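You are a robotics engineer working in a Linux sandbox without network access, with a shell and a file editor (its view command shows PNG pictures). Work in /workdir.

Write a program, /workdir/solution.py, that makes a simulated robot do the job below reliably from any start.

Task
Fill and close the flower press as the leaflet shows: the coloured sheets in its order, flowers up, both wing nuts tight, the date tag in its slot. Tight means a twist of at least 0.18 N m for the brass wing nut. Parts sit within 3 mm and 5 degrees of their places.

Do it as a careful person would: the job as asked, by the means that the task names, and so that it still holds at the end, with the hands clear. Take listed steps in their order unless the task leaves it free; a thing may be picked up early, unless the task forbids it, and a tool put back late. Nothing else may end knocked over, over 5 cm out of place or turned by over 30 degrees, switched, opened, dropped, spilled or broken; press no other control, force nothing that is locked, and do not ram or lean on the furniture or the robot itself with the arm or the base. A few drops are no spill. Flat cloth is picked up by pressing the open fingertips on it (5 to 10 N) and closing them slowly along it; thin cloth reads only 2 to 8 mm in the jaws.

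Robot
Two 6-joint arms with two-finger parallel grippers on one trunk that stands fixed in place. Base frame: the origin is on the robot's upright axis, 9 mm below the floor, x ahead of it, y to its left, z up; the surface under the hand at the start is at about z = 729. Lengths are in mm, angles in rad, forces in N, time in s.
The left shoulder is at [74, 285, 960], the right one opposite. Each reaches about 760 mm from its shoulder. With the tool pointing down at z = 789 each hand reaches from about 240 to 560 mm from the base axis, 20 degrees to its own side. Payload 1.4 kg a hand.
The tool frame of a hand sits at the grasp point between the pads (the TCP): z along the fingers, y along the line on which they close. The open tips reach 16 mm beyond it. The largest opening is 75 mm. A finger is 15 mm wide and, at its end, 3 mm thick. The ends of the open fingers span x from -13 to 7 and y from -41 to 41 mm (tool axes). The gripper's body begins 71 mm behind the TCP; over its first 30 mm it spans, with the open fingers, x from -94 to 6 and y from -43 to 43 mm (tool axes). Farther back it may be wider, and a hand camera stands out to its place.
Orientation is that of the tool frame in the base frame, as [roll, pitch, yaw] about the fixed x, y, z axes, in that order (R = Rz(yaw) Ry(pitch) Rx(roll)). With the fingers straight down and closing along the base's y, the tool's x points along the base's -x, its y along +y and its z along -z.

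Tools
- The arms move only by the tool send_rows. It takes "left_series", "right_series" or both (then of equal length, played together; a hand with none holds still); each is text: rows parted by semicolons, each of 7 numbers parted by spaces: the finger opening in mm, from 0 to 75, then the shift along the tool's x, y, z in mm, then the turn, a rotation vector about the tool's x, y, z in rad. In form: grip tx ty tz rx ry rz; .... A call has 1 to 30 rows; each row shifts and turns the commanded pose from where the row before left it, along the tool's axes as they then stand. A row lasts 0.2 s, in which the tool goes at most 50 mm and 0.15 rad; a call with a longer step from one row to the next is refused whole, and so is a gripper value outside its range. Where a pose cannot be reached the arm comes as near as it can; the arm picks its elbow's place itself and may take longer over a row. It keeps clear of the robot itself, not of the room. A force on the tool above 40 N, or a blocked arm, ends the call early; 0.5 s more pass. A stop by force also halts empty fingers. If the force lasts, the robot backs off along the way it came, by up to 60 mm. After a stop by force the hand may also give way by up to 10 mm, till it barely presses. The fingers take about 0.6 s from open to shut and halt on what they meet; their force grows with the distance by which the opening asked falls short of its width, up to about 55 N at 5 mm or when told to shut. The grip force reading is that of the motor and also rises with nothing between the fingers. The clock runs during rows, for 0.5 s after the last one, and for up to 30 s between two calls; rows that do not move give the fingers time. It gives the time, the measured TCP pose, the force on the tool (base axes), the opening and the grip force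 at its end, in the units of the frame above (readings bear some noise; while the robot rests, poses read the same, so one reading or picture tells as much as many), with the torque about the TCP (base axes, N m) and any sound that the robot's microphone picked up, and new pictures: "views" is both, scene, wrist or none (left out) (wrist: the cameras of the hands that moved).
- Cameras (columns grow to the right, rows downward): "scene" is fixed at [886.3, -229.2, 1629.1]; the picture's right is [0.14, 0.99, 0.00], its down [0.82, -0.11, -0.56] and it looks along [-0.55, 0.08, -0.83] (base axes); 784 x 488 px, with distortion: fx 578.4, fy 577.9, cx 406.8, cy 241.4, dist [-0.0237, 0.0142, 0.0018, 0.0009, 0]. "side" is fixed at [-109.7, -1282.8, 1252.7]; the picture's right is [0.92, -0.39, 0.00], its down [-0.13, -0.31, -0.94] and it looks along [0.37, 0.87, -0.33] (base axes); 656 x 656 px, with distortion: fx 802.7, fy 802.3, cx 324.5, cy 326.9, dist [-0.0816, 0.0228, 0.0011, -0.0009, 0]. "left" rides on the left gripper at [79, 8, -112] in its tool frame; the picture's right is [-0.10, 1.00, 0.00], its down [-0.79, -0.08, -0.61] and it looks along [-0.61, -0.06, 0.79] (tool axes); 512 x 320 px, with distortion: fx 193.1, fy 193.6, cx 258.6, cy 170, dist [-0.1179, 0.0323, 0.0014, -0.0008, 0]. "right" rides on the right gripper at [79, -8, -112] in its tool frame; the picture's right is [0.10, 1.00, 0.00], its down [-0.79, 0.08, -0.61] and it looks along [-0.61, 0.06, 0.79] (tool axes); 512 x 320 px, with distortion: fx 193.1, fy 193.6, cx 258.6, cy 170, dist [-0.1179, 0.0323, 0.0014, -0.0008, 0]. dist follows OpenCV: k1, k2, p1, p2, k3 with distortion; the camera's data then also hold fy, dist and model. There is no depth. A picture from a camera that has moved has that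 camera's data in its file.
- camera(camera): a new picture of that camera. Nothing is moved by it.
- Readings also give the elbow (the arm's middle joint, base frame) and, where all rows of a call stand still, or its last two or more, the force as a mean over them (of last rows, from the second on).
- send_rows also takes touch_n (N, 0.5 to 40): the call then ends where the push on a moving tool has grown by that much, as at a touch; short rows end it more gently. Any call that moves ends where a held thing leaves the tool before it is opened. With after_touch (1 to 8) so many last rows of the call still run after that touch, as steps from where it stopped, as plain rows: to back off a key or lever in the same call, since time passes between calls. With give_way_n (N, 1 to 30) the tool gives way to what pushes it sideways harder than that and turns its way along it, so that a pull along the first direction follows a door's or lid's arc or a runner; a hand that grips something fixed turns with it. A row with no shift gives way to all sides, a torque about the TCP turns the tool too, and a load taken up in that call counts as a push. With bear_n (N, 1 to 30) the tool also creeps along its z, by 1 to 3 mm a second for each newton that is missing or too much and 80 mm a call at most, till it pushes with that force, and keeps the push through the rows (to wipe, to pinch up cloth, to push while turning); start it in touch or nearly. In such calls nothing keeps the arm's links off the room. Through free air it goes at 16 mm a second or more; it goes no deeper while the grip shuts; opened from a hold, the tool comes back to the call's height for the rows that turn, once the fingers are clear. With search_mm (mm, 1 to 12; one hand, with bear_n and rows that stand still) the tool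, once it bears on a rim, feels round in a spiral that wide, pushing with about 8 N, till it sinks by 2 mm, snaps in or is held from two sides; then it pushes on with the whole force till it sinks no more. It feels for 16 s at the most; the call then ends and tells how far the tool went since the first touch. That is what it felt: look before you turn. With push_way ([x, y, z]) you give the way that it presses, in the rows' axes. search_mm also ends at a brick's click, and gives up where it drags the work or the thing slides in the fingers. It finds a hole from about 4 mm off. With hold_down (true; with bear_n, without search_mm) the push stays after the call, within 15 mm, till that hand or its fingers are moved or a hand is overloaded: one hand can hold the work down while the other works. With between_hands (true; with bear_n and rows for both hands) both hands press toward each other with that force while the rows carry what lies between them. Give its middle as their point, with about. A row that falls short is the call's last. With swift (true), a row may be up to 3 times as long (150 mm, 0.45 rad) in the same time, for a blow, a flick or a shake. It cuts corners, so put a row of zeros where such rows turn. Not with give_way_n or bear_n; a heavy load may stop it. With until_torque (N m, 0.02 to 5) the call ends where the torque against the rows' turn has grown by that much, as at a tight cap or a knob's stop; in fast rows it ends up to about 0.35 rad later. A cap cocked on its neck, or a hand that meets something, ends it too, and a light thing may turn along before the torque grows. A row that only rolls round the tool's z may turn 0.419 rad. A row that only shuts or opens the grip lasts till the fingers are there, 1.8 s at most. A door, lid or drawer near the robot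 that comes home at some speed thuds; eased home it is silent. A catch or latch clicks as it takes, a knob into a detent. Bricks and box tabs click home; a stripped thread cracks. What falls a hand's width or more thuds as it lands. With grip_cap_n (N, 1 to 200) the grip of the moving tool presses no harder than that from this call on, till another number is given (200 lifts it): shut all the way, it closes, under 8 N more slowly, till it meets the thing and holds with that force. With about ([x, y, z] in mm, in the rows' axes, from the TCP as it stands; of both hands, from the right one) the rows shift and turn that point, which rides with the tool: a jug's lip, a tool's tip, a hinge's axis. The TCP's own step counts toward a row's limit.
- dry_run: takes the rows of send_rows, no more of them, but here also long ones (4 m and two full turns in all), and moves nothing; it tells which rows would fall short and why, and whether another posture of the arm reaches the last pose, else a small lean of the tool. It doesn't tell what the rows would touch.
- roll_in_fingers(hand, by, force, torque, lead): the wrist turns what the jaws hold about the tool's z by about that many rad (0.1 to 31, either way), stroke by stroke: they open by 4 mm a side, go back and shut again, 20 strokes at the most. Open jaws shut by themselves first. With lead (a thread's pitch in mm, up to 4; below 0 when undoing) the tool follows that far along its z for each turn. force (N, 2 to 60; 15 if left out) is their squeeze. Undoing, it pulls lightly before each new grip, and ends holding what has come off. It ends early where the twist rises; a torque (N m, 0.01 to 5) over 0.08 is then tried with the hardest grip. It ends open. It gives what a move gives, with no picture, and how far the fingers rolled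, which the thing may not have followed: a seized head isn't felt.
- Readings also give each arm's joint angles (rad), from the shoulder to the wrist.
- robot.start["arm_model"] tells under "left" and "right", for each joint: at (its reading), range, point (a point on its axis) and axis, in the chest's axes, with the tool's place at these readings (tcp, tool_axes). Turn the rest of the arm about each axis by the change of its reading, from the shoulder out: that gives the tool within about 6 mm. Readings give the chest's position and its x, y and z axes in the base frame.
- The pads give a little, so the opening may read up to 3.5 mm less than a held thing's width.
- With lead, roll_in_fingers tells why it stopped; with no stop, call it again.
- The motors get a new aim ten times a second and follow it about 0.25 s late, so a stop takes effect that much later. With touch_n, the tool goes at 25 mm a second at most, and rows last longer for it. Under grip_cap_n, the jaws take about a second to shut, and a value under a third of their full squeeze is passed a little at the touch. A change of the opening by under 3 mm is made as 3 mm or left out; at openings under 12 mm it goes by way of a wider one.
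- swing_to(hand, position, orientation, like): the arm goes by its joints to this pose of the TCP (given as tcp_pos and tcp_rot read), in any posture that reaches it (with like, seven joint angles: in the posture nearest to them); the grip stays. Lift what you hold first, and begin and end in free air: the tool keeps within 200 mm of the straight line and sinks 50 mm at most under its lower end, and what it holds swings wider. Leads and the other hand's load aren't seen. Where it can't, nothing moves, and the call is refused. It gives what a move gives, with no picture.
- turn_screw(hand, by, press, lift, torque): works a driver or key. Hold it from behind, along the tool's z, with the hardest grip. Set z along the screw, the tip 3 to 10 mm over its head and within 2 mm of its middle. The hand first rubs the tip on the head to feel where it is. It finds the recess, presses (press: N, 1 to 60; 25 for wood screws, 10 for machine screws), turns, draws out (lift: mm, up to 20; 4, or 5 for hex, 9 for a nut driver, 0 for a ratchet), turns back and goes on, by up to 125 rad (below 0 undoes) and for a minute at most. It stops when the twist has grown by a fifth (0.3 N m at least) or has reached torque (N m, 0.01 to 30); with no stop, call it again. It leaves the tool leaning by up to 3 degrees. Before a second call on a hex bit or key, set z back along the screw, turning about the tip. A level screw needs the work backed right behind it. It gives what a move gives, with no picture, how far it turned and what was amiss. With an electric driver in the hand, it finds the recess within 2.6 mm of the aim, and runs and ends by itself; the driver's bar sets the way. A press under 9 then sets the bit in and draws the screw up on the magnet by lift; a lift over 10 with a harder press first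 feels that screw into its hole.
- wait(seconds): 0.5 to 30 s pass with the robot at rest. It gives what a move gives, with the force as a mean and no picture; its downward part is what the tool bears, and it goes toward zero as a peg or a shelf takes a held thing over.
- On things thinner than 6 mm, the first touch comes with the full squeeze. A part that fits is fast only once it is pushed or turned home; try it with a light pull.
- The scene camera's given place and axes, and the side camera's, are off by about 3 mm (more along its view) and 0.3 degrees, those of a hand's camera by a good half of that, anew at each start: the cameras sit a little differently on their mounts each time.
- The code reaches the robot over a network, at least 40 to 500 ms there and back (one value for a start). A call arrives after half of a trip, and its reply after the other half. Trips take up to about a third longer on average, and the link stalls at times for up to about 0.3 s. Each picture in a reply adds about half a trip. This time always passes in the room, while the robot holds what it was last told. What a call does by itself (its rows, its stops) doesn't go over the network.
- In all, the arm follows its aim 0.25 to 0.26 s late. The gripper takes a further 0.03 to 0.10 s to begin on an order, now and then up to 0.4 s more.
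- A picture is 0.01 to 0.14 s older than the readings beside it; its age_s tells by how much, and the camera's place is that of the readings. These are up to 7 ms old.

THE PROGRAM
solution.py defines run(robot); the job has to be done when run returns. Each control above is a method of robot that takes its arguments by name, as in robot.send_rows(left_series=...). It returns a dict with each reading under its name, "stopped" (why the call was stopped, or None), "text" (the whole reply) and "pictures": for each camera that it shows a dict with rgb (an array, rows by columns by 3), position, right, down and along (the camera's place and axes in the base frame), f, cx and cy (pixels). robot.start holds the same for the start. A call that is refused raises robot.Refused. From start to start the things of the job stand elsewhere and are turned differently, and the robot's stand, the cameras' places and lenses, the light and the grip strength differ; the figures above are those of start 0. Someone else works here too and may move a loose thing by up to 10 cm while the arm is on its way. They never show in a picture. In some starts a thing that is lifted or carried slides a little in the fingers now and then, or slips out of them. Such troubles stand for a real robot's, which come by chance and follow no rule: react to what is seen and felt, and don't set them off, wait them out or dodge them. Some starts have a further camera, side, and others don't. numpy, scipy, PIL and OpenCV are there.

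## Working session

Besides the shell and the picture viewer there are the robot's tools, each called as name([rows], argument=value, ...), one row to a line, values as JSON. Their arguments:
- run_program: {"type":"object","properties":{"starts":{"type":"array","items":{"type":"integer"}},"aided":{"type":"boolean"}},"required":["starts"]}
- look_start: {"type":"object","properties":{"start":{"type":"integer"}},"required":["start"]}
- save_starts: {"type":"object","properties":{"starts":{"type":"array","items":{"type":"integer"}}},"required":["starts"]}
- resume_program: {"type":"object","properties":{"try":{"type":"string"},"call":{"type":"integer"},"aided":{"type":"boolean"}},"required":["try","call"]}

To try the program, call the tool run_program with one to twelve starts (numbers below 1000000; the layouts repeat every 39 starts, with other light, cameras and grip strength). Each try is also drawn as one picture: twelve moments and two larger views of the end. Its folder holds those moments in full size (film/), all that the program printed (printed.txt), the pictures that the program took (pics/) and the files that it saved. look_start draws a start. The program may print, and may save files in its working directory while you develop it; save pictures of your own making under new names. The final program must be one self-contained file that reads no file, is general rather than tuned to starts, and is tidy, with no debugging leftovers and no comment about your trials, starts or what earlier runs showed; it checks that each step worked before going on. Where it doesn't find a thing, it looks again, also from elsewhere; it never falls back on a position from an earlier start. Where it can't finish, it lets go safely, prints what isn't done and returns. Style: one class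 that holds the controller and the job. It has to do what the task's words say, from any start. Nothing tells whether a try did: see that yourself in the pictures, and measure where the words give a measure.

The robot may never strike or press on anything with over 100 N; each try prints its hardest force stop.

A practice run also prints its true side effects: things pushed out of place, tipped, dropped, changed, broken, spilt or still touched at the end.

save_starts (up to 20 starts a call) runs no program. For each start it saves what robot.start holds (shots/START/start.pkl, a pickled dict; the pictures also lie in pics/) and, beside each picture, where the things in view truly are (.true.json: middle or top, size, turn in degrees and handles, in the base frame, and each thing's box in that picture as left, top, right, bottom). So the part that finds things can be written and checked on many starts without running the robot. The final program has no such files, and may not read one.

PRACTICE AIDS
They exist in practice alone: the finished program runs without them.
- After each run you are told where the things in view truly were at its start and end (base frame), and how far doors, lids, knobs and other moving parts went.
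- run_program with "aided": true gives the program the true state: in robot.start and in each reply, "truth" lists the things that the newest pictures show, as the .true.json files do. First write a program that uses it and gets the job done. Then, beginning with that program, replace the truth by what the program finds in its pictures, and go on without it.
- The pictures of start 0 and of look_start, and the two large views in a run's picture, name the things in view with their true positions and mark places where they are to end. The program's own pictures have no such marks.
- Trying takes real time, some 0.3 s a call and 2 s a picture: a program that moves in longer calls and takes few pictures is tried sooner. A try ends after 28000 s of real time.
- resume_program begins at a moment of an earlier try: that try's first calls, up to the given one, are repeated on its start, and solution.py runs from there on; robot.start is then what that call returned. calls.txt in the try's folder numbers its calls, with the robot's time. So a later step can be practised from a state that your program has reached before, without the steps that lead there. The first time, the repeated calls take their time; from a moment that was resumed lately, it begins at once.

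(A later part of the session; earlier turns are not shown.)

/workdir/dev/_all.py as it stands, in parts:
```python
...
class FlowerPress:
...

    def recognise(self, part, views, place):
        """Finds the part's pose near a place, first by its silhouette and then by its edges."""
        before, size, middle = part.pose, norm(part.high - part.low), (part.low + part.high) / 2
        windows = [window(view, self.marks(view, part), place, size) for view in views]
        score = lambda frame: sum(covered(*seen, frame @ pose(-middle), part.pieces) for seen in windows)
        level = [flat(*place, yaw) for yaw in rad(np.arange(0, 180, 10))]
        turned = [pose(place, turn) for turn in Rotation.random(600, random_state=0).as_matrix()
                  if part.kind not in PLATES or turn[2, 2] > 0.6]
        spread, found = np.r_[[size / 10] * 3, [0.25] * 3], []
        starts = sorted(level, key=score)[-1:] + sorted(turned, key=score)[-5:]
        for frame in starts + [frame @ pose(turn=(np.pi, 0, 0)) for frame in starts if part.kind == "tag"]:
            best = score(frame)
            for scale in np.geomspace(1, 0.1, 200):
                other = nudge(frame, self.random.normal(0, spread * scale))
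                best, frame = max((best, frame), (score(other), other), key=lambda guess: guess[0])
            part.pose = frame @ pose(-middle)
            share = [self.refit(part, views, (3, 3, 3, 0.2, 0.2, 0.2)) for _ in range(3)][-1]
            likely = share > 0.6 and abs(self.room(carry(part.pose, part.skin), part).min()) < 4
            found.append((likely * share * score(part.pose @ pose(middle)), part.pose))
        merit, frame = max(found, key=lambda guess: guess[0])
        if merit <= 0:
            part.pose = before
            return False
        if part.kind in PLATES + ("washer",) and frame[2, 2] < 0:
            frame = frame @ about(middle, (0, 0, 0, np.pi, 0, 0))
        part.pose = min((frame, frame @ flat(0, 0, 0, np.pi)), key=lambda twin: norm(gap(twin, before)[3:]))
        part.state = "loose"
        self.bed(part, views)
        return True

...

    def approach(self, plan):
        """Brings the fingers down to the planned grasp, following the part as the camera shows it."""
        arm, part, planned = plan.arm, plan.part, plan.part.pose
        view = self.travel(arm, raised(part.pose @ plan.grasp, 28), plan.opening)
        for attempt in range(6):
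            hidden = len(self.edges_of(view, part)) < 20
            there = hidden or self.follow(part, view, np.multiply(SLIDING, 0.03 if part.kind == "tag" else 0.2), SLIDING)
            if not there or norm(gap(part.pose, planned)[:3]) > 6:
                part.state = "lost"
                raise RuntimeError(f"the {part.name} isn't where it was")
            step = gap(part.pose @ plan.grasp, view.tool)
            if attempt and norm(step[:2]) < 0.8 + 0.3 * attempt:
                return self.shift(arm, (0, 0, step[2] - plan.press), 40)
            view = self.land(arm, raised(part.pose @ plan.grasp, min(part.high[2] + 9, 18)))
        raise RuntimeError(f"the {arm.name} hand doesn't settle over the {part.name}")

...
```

run_program(starts=[40,42,43,45,47,48])

```text
start 40: the program ran to its end; ended at 570 s after 187 calls; force stops 0; side effects: none; picture: runs/020_start40/film.png
truly, at the start (base frame, mm): corrugated spacer middle [374.0, 250.0, 743.0], turned -89.0 degrees; daisy blotter sheet middle [563.0, -237.0, 742.0], turned -89.0 degrees; corrugated spacer middle [464.0, 251.0, 743.0], turned -89.0 degrees; violet blotter sheet middle [383.0, -240.0, 742.0], turned -89.0 degrees; corrugated spacer middle [554.0, 253.0, 743.0], turned -89.0 degrees; poppy blotter sheet middle [653.0, -236.0, 742.0], turned -89.0 degrees; corrugated spacer middle [644.0, 254.0, 743.0], turned -89.0 degrees; fern blotter sheet middle [473.0, -239.0, 742.0], turned -89.0 degrees; corrugated spacer middle [587.0, 8.0, 743.0], turned -89.0 degrees; flower press top middle [669.0, 10.0, 747.0], turned -89.0 degrees; brass washer middle [388.0, 60.0, 741.0], turned -89.0 degrees; brass washer middle [390.0, -50.0, 741.0], turned -89.0 degrees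; date tag middle [389.0, 5.0, 756.0], turned -89.0 degrees; brass wing nut middle [316.0, 13.0, 733.0], turned 3.0 degrees; brass wing nut middle [346.0, -48.0, 738.0], turned -123.0 degrees; flower press base middle [502.0, 7.0, 768.0], turned -89.0 degrees
truly, at the end (base frame, mm): corrugated spacer middle [374.0, 250.0, 743.0], turned -89.0 degrees; daisy blotter sheet middle [563.0, -237.0, 742.0], turned -89.0 degrees; corrugated spacer middle [464.0, 251.0, 743.0], turned -89.0 degrees; violet blotter sheet middle [383.0, -240.0, 742.0], turned -89.0 degrees; corrugated spacer middle [554.0, 253.0, 743.0], turned -89.0 degrees; poppy blotter sheet middle [653.0, -236.0, 742.0], turned -89.0 degrees; corrugated spacer middle [644.0, 254.0, 743.0], turned -89.0 degrees; fern blotter sheet middle [473.0, -239.0, 742.0], turned -89.0 degrees; corrugated spacer middle [587.0, 8.0, 743.0], turned -89.0 degrees; flower press top middle [669.0, 10.0, 747.0], turned -89.0 degrees; brass washer middle [388.0, 60.0, 741.0], turned -89.0 degrees; brass washer middle [390.0, -50.0, 741.0], turned -89.0 degrees; date tag middle [389.0, 5.0, 756.0], turned -89.0 degrees; brass wing nut middle [316.0, 13.0, 733.0], turned 3.0 degrees; brass wing nut middle [346.0, -48.0, 738.0], turned -123.0 degrees; badge press lever middle [414.0, 550.0, 1069.0], turned to -0.0 degrees (shut 0.0, open 70.0)
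truly, parts that move: badge press lever turns from 0 (shut) to 70 (open) degrees: -0 at the start, -0 to -0 on the way, -0 at the end
Stopped: the nut is nowhere to be seen. Not done: nut, nut.
calls 187 real 406 s, of it robot 376 s

start 42: the program ran to its end; ended at 114 s after 39 calls; force stops 0; side effects: none; picture: runs/020_start42/film.png
truly, at the start (base frame, mm): corrugated spacer middle [254.0, 209.0, 746.0], turned -85.0 degrees; daisy blotter sheet middle [476.0, -263.0, 745.0], turned -85.0 degrees; corrugated spacer middle [344.0, 217.0, 746.0], turned -85.0 degrees; violet blotter sheet middle [297.0, -279.0, 745.0], turned -85.0 degrees; corrugated spacer middle [433.0, 225.0, 746.0], turned -85.0 degrees; poppy blotter sheet middle [566.0, -255.0, 745.0], turned -85.0 degrees; corrugated spacer middle [523.0, 233.0, 746.0], turned -85.0 degrees; fern blotter sheet middle [387.0, -271.0, 745.0], turned -85.0 degrees; corrugated spacer middle [483.0, -16.0, 746.0], turned -85.0 degrees; flower press top middle [564.0, -9.0, 750.0], turned -85.0 degrees; brass washer middle [281.0, 21.0, 744.0], turned -85.0 degrees; brass washer middle [290.0, -89.0, 744.0], turned -85.0 degrees; date tag middle [285.0, -34.0, 759.0], turned -85.0 degrees; brass wing nut middle [214.0, -81.0, 733.0], turned 49.0 degrees; brass wing nut middle [334.0, -61.0, 741.0], turned 118.0 degrees; flower press base middle [398.0, -24.0, 771.0], turned -85.0 degrees
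truly, at the end (base frame, mm): corrugated spacer middle [254.0, 209.0, 746.0], turned -85.0 degrees; daisy blotter sheet middle [476.0, -263.0, 745.0], turned -85.0 degrees; corrugated spacer middle [344.0, 217.0, 746.0], turned -85.0 degrees; violet blotter sheet middle [297.0, -279.0, 745.0], turned -85.0 degrees; corrugated spacer middle [433.0, 225.0, 746.0], turned -85.0 degrees; poppy blotter sheet middle [566.0, -255.0, 745.0], turned -85.0 degrees; corrugated spacer middle [523.0, 233.0, 746.0], turned -85.0 degrees; fern blotter sheet middle [387.0, -271.0, 745.0], turned -85.0 degrees; corrugated spacer middle [483.0, -16.0, 746.0], turned -85.0 degrees; flower press top middle [564.0, -9.0, 750.0], turned -85.0 degrees; brass washer middle [281.0, 21.0, 744.0], turned -85.0 degrees; brass washer middle [290.0, -89.0, 744.0], turned -85.0 degrees; date tag middle [285.0, -34.0, 759.0], turned -85.0 degrees; brass wing nut middle [214.0, -81.0, 733.0], turned 49.0 degrees; brass wing nut middle [334.0, -61.0, 741.0], turned 118.0 degrees; flower press base middle [398.0, -24.0, 771.0], turned -85.0 degrees
truly, parts that move: badge press lever turns from 0 (shut) to 70 (open) degrees: -0 at the start, -0 to -0 on the way, -0 at the end
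 in g
    if before: before(s, *a, **k)
               ~~~~~~^^^^^^^^^^^^
  File "solution.py", line 1618, in <lambda>
    _wrap('advance', before=lambda s, p, *a: _save(s, p.name)); _wrap('tighten', before=_save)
                                             ~~~~~^^^^^^^^^^^
  File "solution.py", line 1615, in _save
    _P(s, '=====', a[0] if isinstance(a[0], str) else 'tighten'); pickle.dump(_state(s), open('s%04d.pkl' % (s.robot.n + getattr(s, 'n0', 0)), 'wb'))
                                                                  ~~~~~~~~~~~^^^^^^^^^^^^^^^^^^^^^^^^^^^^^^^^^^^^^^^^^^^^^^^^^^^^^^^^^^^^^^^^^^^^^^^^
AttributeError: Can't get local object 'experiment.<locals>.sv.<locals>.<lambda>'

calls 39 real 95 s, of it robot 88 s

start 43: the program ran to its end; ended at 111 s after 35 calls; force stops 0; side effects: none; picture: runs/020_start43/film.png
truly, at the start (base frame, mm): corrugated spacer middle [405.0, 261.0, 735.0], turned -90.0 degrees; daisy blotter sheet middle [586.0, -229.0, 734.0], turned -90.0 degrees; corrugated spacer middle [495.0, 261.0, 735.0], turned -90.0 degrees; violet blotter sheet middle [406.0, -229.0, 734.0], turned -90.0 degrees; corrugated spacer middle [585.0, 261.0, 735.0], turned -90.0 degrees; poppy blotter sheet middle [676.0, -229.0, 734.0], turned -90.0 degrees; corrugated spacer middle [675.0, 261.0, 735.0], turned -90.0 degrees; fern blotter sheet middle [496.0, -229.0, 734.0], turned -90.0 degrees; corrugated spacer middle [614.0, 16.0, 735.0], turned -90.0 degrees; flower press top middle [696.0, 16.0, 739.0], turned -90.0 degrees; brass washer middle [416.0, 71.0, 734.0], turned -90.0 degrees; brass washer middle [416.0, -39.0, 734.0], turned -90.0 degrees; date tag middle [416.0, 16.0, 748.0], turned -90.0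 degrees; brass wing nut middle [469.0, 137.0, 731.0], turned 145.0 degrees; brass wing nut middle [339.0, -123.0, 723.0], turned 0.0 degrees; flower press base middle [529.0, 16.0, 760.0], turned -90.0 degrees
truly, at the end (base frame, mm): corrugated spacer middle [405.0, 261.0, 735.0], turned -90.0 degrees; daisy blotter sheet middle [586.0, -229.0, 734.0], turned -90.0 degrees; corrugated spacer middle [495.0, 261.0, 735.0], turned -90.0 degrees; violet blotter sheet middle [406.0, -229.0, 734.0], turned -90.0 degrees; corrugated spacer middle [585.0, 261.0, 735.0], turned -90.0 degrees; poppy blotter sheet middle [676.0, -229.0, 734.0], turned -90.0 degrees; corrugated spacer middle [675.0, 261.0, 735.0], turned -90.0 degrees; fern blotter sheet middle [496.0, -229.0, 734.0], turned -90.0 degrees; corrugated spacer middle [614.0, 16.0, 735.0], turned -90.0 degrees; flower press top middle [696.0, 16.0, 739.0], turned -90.0 degrees; brass washer middle [416.0, 71.0, 734.0], turned -90.0 degrees; brass washer middle [416.0, -39.0, 734.0], turned -90.0 degrees; date tag middle [416.0, 16.0, 748.0], turned -90.0 degrees; brass wing nut middle [469.0, 137.0, 731.0], turned 145.0 degrees; brass wing nut middle [339.0, -123.0, 723.0], turned 0.0 degrees; flower press base middle [529.0, 16.0, 760.0], turned -90.0 degrees
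truly, parts that move: badge press lever turns from 0 (shut) to 70 (open) degrees: -0 at the start, -0 to -0 on the way, -0 at the end
 in g
    if before: before(s, *a, **k)
               ~~~~~~^^^^^^^^^^^^
  File "solution.py", line 1618, in <lambda>
    _wrap('advance', before=lambda s, p, *a: _save(s, p.name)); _wrap('tighten', before=_save)
                                             ~~~~~^^^^^^^^^^^
  File "solution.py", line 1615, in _save
    _P(s, '=====', a[0] if isinstance(a[0], str) else 'tighten'); pickle.dump(_state(s), open('s%04d.pkl' % (s.robot.n + getattr(s, 'n0', 0)), 'wb'))
                                                                  ~~~~~~~~~~~^^^^^^^^^^^^^^^^^^^^^^^^^^^^^^^^^^^^^^^^^^^^^^^^^^^^^^^^^^^^^^^^^^^^^^^^
AttributeError: Can't get local object 'experiment.<locals>.sv.<locals>.<lambda>'

calls 35 real 89 s, of it robot 84 s

start 45: the program ran to its end; ended at 308 s after 96 calls; force stops 0; side effects: none; picture: runs/020_start45/film.png
truly, at the start (base frame, mm): corrugated spacer middle [260.0, 209.0, 745.0], turned -84.0 degrees; daisy blotter sheet middle [487.0, -260.0, 744.0], turned -84.0 degrees; corrugated spacer middle [349.0, 218.0, 745.0], turned -84.0 degrees; violet blotter sheet middle [308.0, -278.0, 744.0], turned -84.0 degrees; corrugated spacer middle [439.0, 227.0, 745.0], turned -84.0 degrees; poppy blotter sheet middle [577.0, -252.0, 744.0], turned -84.0 degrees; corrugated spacer middle [529.0, 236.0, 745.0], turned -84.0 degrees; fern blotter sheet middle [398.0, -269.0, 744.0], turned -84.0 degrees; corrugated spacer middle [491.0, -14.0, 745.0], turned -84.0 degrees; flower press top middle [573.0, -6.0, 749.0], turned -84.0 degrees; brass washer middle [289.0, 21.0, 743.0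], turned -84.0 degrees; brass washer middle [300.0, -88.0, 743.0], turned -84.0 degrees; date tag middle [294.0, -33.0, 758.0], turned -84.0 degrees; brass wing nut middle [189.0, 123.0, 731.0], turned -178.0 degrees; brass wing nut middle [225.0, 39.0, 740.0], turned -42.0 degrees; flower press base middle [407.0, -22.0, 770.0], turned -84.0 degrees
truly, at the end (base frame, mm): corrugated spacer middle [260.0, 209.0, 745.0], turned -84.0 degrees; daisy blotter sheet middle [487.0, -260.0, 744.0], turned -84.0 degrees; corrugated spacer middle [349.0, 218.0, 745.0], turned -84.0 degrees; violet blotter sheet middle [308.0, -278.0, 744.0], turned -84.0 degrees; corrugated spacer middle [439.0, 227.0, 745.0], turned -84.0 degrees; poppy blotter sheet middle [577.0, -252.0, 744.0], turned -84.0 degrees; corrugated spacer middle [529.0, 236.0, 745.0], turned -84.0 degrees; fern blotter sheet middle [398.0, -269.0, 744.0], turned -84.0 degrees; corrugated spacer middle [491.0, -14.0, 745.0], turned -84.0 degrees; flower press top middle [573.0, -6.0, 749.0], turned -84.0 degrees; brass washer middle [289.0, 21.0, 743.0], turned -84.0 degrees; brass washer middle [300.0, -88.0, 743.0], turned -84.0 degrees; date tag middle [294.0, -33.0, 758.0], turned -84.0 degrees; brass wing nut middle [189.0, 123.0, 731.0], turned -178.0 degrees; brass wing nut middle [225.0, 39.0, 740.0], turned -42.0 degrees; badge press lever middle [275.0, 512.0, 1071.0], turned to -0.0 degrees (shut 0.0, open 70.0)
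truly, parts that move: badge press lever turns from 0 (shut) to 70 (open) degrees: -0 at the start, -0 to -0 on the way, -0 at the end
Stopped: the nut is nowhere to be seen. Not done: nut, nut.
calls 96 real 235 s, of it robot 219 s

start 47: the program ran to its end; ended at 76 s after 24 calls; force stops 0; side effects: none; picture: runs/020_start47/film.png
truly, at the start (base frame, mm): corrugated spacer middle [282.0, 185.0, 742.0], turned -86.0 degrees; daisy blotter sheet middle [495.0, -291.0, 741.0], turned -86.0 degrees; corrugated spacer middle [372.0, 191.0, 742.0], turned -86.0 degrees; violet blotter sheet middle [315.0, -304.0, 741.0], turned -86.0 degrees; corrugated spacer middle [462.0, 198.0, 742.0], turned -86.0 degrees; poppy blotter sheet middle [585.0, -285.0, 741.0], turned -86.0 degrees; corrugated spacer middle [551.0, 204.0, 742.0], turned -86.0 degrees; fern blotter sheet middle [405.0, -297.0, 741.0], turned -86.0 degrees; corrugated spacer middle [506.0, -45.0, 742.0], turned -86.0 degrees; flower press top middle [588.0, -39.0, 746.0], turned -86.0 degrees; brass washer middle [305.0, -4.0, 741.0], turned -86.0 degrees; brass washer middle [312.0, -113.0, 741.0], turned -86.0 degrees; date tag middle [309.0, -58.0, 755.0], turned -86.0 degrees; brass wing nut middle [455.0, 84.0, 738.0], turned 2.0 degrees; brass wing nut middle [233.0, -135.0, 726.0], turned 52.0 degrees; flower press base middle [421.0, -51.0, 768.0], turned -86.0 degrees
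truly, at the end (base frame, mm): corrugated spacer middle [282.0, 185.0, 742.0], turned -86.0 degrees; daisy blotter sheet middle [495.0, -291.0, 741.0], turned -86.0 degrees; corrugated spacer middle [372.0, 191.0, 742.0], turned -86.0 degrees; violet blotter sheet middle [315.0, -304.0, 741.0], turned -86.0 degrees; corrugated spacer middle [462.0, 198.0, 742.0], turned -86.0 degrees; poppy blotter sheet middle [585.0, -285.0, 741.0], turned -86.0 degrees; corrugated spacer middle [551.0, 204.0, 742.0], turned -86.0 degrees; fern blotter sheet middle [405.0, -297.0, 741.0], turned -86.0 degrees; corrugated spacer middle [506.0, -45.0, 742.0], turned -86.0 degrees; flower press top middle [588.0, -39.0, 746.0], turned -86.0 degrees; brass washer middle [305.0, -4.0, 741.0], turned -86.0 degrees; brass washer middle [312.0, -113.0, 741.0], turned -86.0 degrees; date tag middle [309.0, -58.0, 755.0], turned -86.0 degrees; brass wing nut middle [455.0, 84.0, 738.0], turned 2.0 degrees; brass wing nut middle [233.0, -135.0, 726.0], turned 52.0 degrees; flower press base middle [421.0, -51.0, 768.0], turned -86.0 degrees
truly, parts that move: badge press lever turns from 0 (shut) to 70 (open) degrees: -0 at the start, -0 to -0 on the way, -0 at the end
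 in g
    if before: before(s, *a, **k)
               ~~~~~~^^^^^^^^^^^^
  File "solution.py", line 1618, in <lambda>
    _wrap('advance', before=lambda s, p, *a: _save(s, p.name)); _wrap('tighten', before=_save)
                                             ~~~~~^^^^^^^^^^^
  File "solution.py", line 1615, in _save
    _P(s, '=====', a[0] if isinstance(a[0], str) else 'tighten'); pickle.dump(_state(s), open('s%04d.pkl' % (s.robot.n + getattr(s, 'n0', 0)), 'wb'))
                                                                  ~~~~~~~~~~~^^^^^^^^^^^^^^^^^^^^^^^^^^^^^^^^^^^^^^^^^^^^^^^^^^^^^^^^^^^^^^^^^^^^^^^^
AttributeError: Can't get local object 'experiment.<locals>.sv.<locals>.<lambda>'

calls 24 real 63 s, of it robot 59 s

start 48: the program ran to its end; ended at 94 s after 32 calls; force stops 0; side effects: none; picture: runs/020_start48/film.png
truly, at the start (base frame, mm): corrugated spacer middle [310.0, 235.0, 744.0], turned -93.0 degrees; daisy blotter sheet middle [467.0, -263.0, 743.0], turned -93.0 degrees; corrugated spacer middle [399.0, 231.0, 744.0], turned -93.0 degrees; violet blotter sheet middle [287.0, -255.0, 743.0], turned -93.0 degrees; corrugated spacer middle [489.0, 227.0, 744.0], turned -93.0 degrees; poppy blotter sheet middle [557.0, -267.0, 743.0], turned -93.0 degrees; corrugated spacer middle [579.0, 223.0, 744.0], turned -93.0 degrees; fern blotter sheet middle [377.0, -259.0, 743.0], turned -93.0 degrees; corrugated spacer middle [506.0, -19.0, 744.0], turned -93.0 degrees; flower press top middle [588.0, -23.0, 748.0], turned -93.0 degrees; brass washer middle [311.0, 45.0, 743.0], turned -93.0 degrees; brass washer middle [306.0, -65.0, 743.0], turned -93.0 degrees; date tag middle [308.0, -10.0, 757.0], turned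 -93.0 degrees; brass wing nut middle [236.0, 135.0, 729.0], turned 83.0 degrees; brass wing nut middle [263.0, -101.0, 740.0], turned 169.0 degrees; flower press base middle [421.0, -15.0, 769.0], turned -93.0 degrees
truly, at the end (base frame, mm): corrugated spacer middle [310.0, 235.0, 744.0], turned -93.0 degrees; daisy blotter sheet middle [467.0, -263.0, 743.0], turned -93.0 degrees; corrugated spacer middle [399.0, 231.0, 744.0], turned -93.0 degrees; violet blotter sheet middle [287.0, -255.0, 743.0], turned -93.0 degrees; corrugated spacer middle [489.0, 227.0, 744.0], turned -93.0 degrees; poppy blotter sheet middle [557.0, -267.0, 743.0], turned -93.0 degrees; corrugated spacer middle [579.0, 223.0, 744.0], turned -93.0 degrees; fern blotter sheet middle [377.0, -259.0, 743.0], turned -93.0 degrees; corrugated spacer middle [506.0, -19.0, 744.0], turned -93.0 degrees; flower press top middle [588.0, -23.0, 748.0], turned -93.0 degrees; brass washer middle [311.0, 45.0, 743.0], turned -93.0 degrees; brass washer middle [306.0, -65.0, 743.0], turned -93.0 degrees; date tag middle [308.0, -10.0, 757.0], turned -93.0 degrees; brass wing nut middle [236.0, 135.0, 729.0], turned 83.0 degrees; brass wing nut middle [263.0, -101.0, 740.0], turned 169.0 degrees; flower press base middle [421.0, -15.0, 769.0], turned -93.0 degrees
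truly, parts that move: badge press lever turns from 0 (shut) to 70 (open) degrees: -0 at the start, -0 to -0 on the way, -0 at the end
 in g
    if before: before(s, *a, **k)
               ~~~~~~^^^^^^^^^^^^
  File "solution.py", line 1618, in <lambda>
    _wrap('advance', before=lambda s, p, *a: _save(s, p.name)); _wrap('tighten', before=_save)
                                             ~~~~~^^^^^^^^^^^
  File "solution.py", line 1615, in _save
    _P(s, '=====', a[0] if isinstance(a[0], str) else 'tighten'); pickle.dump(_state(s), open('s%04d.pkl' % (s.robot.n + getattr(s, 'n0', 0)), 'wb'))
                                                                  ~~~~~~~~~~~^^^^^^^^^^^^^^^^^^^^^^^^^^^^^^^^^^^^^^^^^^^^^^^^^^^^^^^^^^^^^^^^^^^^^^^^
AttributeError: Can't get local object 'experiment.<locals>.sv.<locals>.<lambda>'

calls 32 real 73 s, of it robot 69 s
```

```bash
cd /workdir/runs; for d in 020_*; do echo "# $d"; grep -E "recognise|approach|!! adv|seated|!! str" $d/dbg.txt | cut -c1-100 | sed 's/recognise/rec/;s/approach/app/' | head -16; done
```

```text
# 020_start40
20 t53 rec False nut [0.0 0.0 0.0 0.0 0.0 0.0] tilt 0
26 t74 rec False nut [0.0 0.0 0.0 0.0 0.0 0.0] tilt 0
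72 t221 rec True nut [-157.2 -52.5 -0.0 -0.0 0.0 -34.0] tilt 0
78 t242 rec False nut [0.0 0.0 0.0 0.0 0.0 0.0] tilt 0
181 t552 rec False nut [0.0 0.0 0.0 0.0 0.0 0.0] tilt 0
# 020_start42
20 t55 rec True nut [-66.8 -30.7 -0.0 -0.0 0.0 22.4] tilt 0
24 t70 rec False nut [0.0 0.0 0.0 0.0 0.0 0.0] tilt 0
39 t114 rec True nut [-188.1 -39.5 -4.9 11.5 -5.3 -49.4] tilt 12
# 020_start43
19 t57 rec True nut [-59.1 121.2 -0.0 -0.0 0.0 55.5] tilt 0
35 t111 rec True nut [-188.2 -138.3 -4.6 -10.7 -9.2 88.3] tilt 13
# 020_start45
18 t50 rec True nut [-175.1 79.4 -0.1 -0.0 -0.0 41.7] tilt 0
24 t68 rec False nut [0.0 0.0 0.0 0.0 0.0 0.0] tilt 0
# 020_start47
18 t54 rec True nut [43.3 132.0 -0.0 0.0 -0.0 88.0] tilt 0
24 t76 rec True nut [-187.0 -74.1 -2.9 -43.7 -102.3 -14.8] tilt 111
# 020_start48
20 t55 rec True nut [-154.0 -93.0 -0.1 -0.0 0.0 81.7] tilt 0
32 t94 rec True nut [-183.9 142.8 0.3 -14.3 -111.9 12.8] tilt 112
```

```bash
cd /workdir && ls && ls dev src && wc -l src/* && cat dev/build.sh dev/short.py dev/hook.py dev/res.sh && ls runs | tail -30
```

```text
__pycache__
dev
pics
runs
shots
solution.py
src
start0
v
dev:
_all.py
ba.py
ba2.py
boot.py
build.sh
crop.py
ed.py
exp2.py
exp3.py
exp4.py
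exp5.py
exp6.py
exp7.py
exp8.py
exp9.py
fing.py
fit0.py
geo0.py
hook.py
hyst.py
lag.py
lib.py
mont.py
notes.py
ov.py
rec.py
res.sh
short.py
sum.sh
survey.py
survey2.py
t1.py
t10.py
t11.py
t12.py
t13.py
t14.py
t15.py
t16.py
t2.py
t3.py
t4.py
t5.py
t6.py
t7.py
t8.py
t9.py
t_leaf.py
t_nut.py
t_nut2.py
t_plan.py
t_stroke.py
t_tray.py
trays.pkl
v004.pkl

src:
a_geom.py
b_vision.py
c_kit.py
d_ctrl.py
e_look.py
f_plan.py
g_job.py
z_run.py
  127 src/a_geom.py
  223 src/b_vision.py
  260 src/c_kit.py
  251 src/d_ctrl.py
  230 src/e_look.py
  190 src/f_plan.py
  279 src/g_job.py
    4 src/z_run.py
 1564 total
#!/bin/bash
cd /workdir
if [ "$1" = final ]; then cat src/[a-z]_*.py > solution.py; else cat src/[a-z]_*.py dev/rec.py "$@" > solution.py; fi
python3 -m py_compile solution.py && wc -l solution.py

def experiment(robot):
    s = FlowerPress(robot); s.todo = ['nut', 'nut']
    _sv = FlowerPress.survey
    def sv(s):
        _sv(s); _room = s.room
        s.room = lambda p, but=None: np.minimum(_room(p, but), box_distance(p, np.array((-30, -100, 0)), np.array((30, 100, 53))))
    FlowerPress.survey = sv
    def tg(s, nut):
        if not hasattr(nut, 'done'): s.stroke(nut); nut.done = 1
    FlowerPress.tighten = tg
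    s.run()
import os, functools
_out = open('dbg.txt', 'w')
def _P(s, *a): print('%d t%.0f' % (s.robot.n + getattr(s, 'n0', 0), s.reply.get('t', 0)), *a, file=_out, flush=True)
def _f(v): return '[' + ' '.join('%.1f' % x for x in v) + ']'
def _tool(T):
    y, l, p = Rotation.from_matrix(T[:3, :3]).as_euler('ZXY', degrees=True); return _f(np.r_[T[:3, 3], y, wrap(180 - p, 360), -l])
def _wrap(name, after=None, before=None):
    f = getattr(FlowerPress, name)
    def g(s, *a, **k):
        if before: before(s, *a, **k)
        try: r = f(s, *a, **k)
        except RuntimeError as e: _P(s, '!!', name, e); raise
        if after: after(s, r, *a, **k)
        return r
    setattr(FlowerPress, name, g)
def _state(s): return {k: v for k, v in vars(s).items() if k not in ('robot', 'reply', 'fixed', 'boxes')}
def _look(s, v, arm):
    _P(s, ' look', arm.name[0], _tool(v.tool), 'n%d %.2f' % (v.fit.found, v.fit.share), 'inn', _f(-v.fit.step[:3]), 'o%.1f' % arm.opening, 'F', _f(arm.force), 'tz%.2f' % arm.torque[2])
    pickle.dump((dict({k: x for k, x in vars(v).items() if k not in ('smooth', 'free')}, arm=arm.name, mount=arm.mount, hold=arm.hold), [(p.kind, p.colour, p.pose, p.state) for p in s.parts], s.stack_top), open('v%04d.pkl' % s.robot.n, 'wb'))
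def _save(s, *a, **k):
    _P(s, '=====', a[0] if isinstance(a[0], str) else 'tighten'); pickle.dump(_state(s), open('s%04d.pkl' % (s.robot.n + getattr(s, 'n0', 0)), 'wb'))
_wrap('look', _look)
_wrap('refit', lambda s, r, p, v, sp, wide=False: _P(s, '   refit' + 'W' * wide, p.name, _f(g6(p.pose)), 'n%d %.2f' % (p.fit.found, p.fit.share), 'step', _f(np.r_[p.fit.step[:3], np.degrees(p.fit.step[3:])])) if p.state != 'lost' or np.ndim(sp) > 1 or sp[3] != .2 else 0)
_wrap('advance', before=lambda s, p, *a: _save(s, p.name)); _wrap('tighten', before=_save)
_wrap('approach', before=lambda s, p: _P(s, 'approach', p.arm.name, p.part.name, _tool(p.part.pose @ p.grasp), p.opening, getattr(p, 'step', '')))
_wrap('insert', before=lambda s, p, seat: _P(s, 'insert', _tool(p.over @ p.grasp)))
_wrap('shift', before=lambda s, a, st, *x, **k: _P(s, '  shift', _f(st)))
_wrap('set_grip', lambda s, r, a, o, *x: _P(s, '  grip', o, a.opening, s.reply[a.name + '_grasp_force'], 'tz%.2f' % a.torque[2]), lambda s, a, o, *x: _P(s, '  pre-open', _tool(s.where(a)), 'F', _f(a.force), 'T', a.torque) if o else 0)
_wrap('is_seated', lambda s, r, _, p, *a: _P(s, 'seated', r, _f(g6(p.pose))))
_wrap('find', before=lambda s, p, *a: _P(s, 'find', p.name))
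_wrap('traces', lambda s, r, *a: _P(s, '  traces', *map(_f, r[:4])))
_wrap('recognise', lambda s, r, p, *a: _P(s, 'recognise', r, p.name, _f(g6(p.pose)), 'tilt %.0f' % np.degrees(tilt_of(p.pose))))

def _resume(robot, blob, n0):
    import base64, zlib
    s = FlowerPress.__new__(FlowerPress); vars(s).update(pickle.loads(zlib.decompress(base64.b64decode(blob))))
    s.robot, s.reply, s.fixed, s.boxes, s.n0 = robot, robot.start, tray_edges(), tray_boxes(), 0
    for p in s.parts: vars(p).update({**vars(p), **vars(new_part(p.kind, p.colour, p.pose, p.state))})
    if not hasattr(s, 'todo'): s.todo = list(LEAFLET_ORDER[sum(p.state == 'placed' for p in s.parts) - 1:])
    FlowerPress.survey = lambda s: None
    return s
#!/bin/bash
# res.sh RUN N [extra.py]: build a solution that goes on from state N of RUN
cd /workdir; python3 - "$1" "$2" > /tmp/res.py <<'PY'
import sys,glob,base64,zlib
d=glob.glob('/workdir/runs/'+sys.argv[1].replace('_','_start')+'*')[0]
print("def experiment(robot):\n    s = _resume(robot, %r, %s)\n    globals().get('trial', FlowerPress.run)(s)"%(base64.b64encode(zlib.compress(open(d+'/s%04d.pkl'%int(sys.argv[2]),'rb').read())).decode(),sys.argv[2]))
PY
dev/build.sh dev/hook.py /tmp/res.py $3
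004_start0
005_start12
006_start35
006_start7
007_start7
008_start8
008_start9
009_start9
010_start9
011_start9
012_start9
013_start23
014_start46
015_start46
016_start39
016_start44
016_start45
016_start46
017_start39
018_start39
019_start44
019_start45
019_start46
019_start47
020_start40
020_start42
020_start43
020_start45
020_start47
020_start48
```

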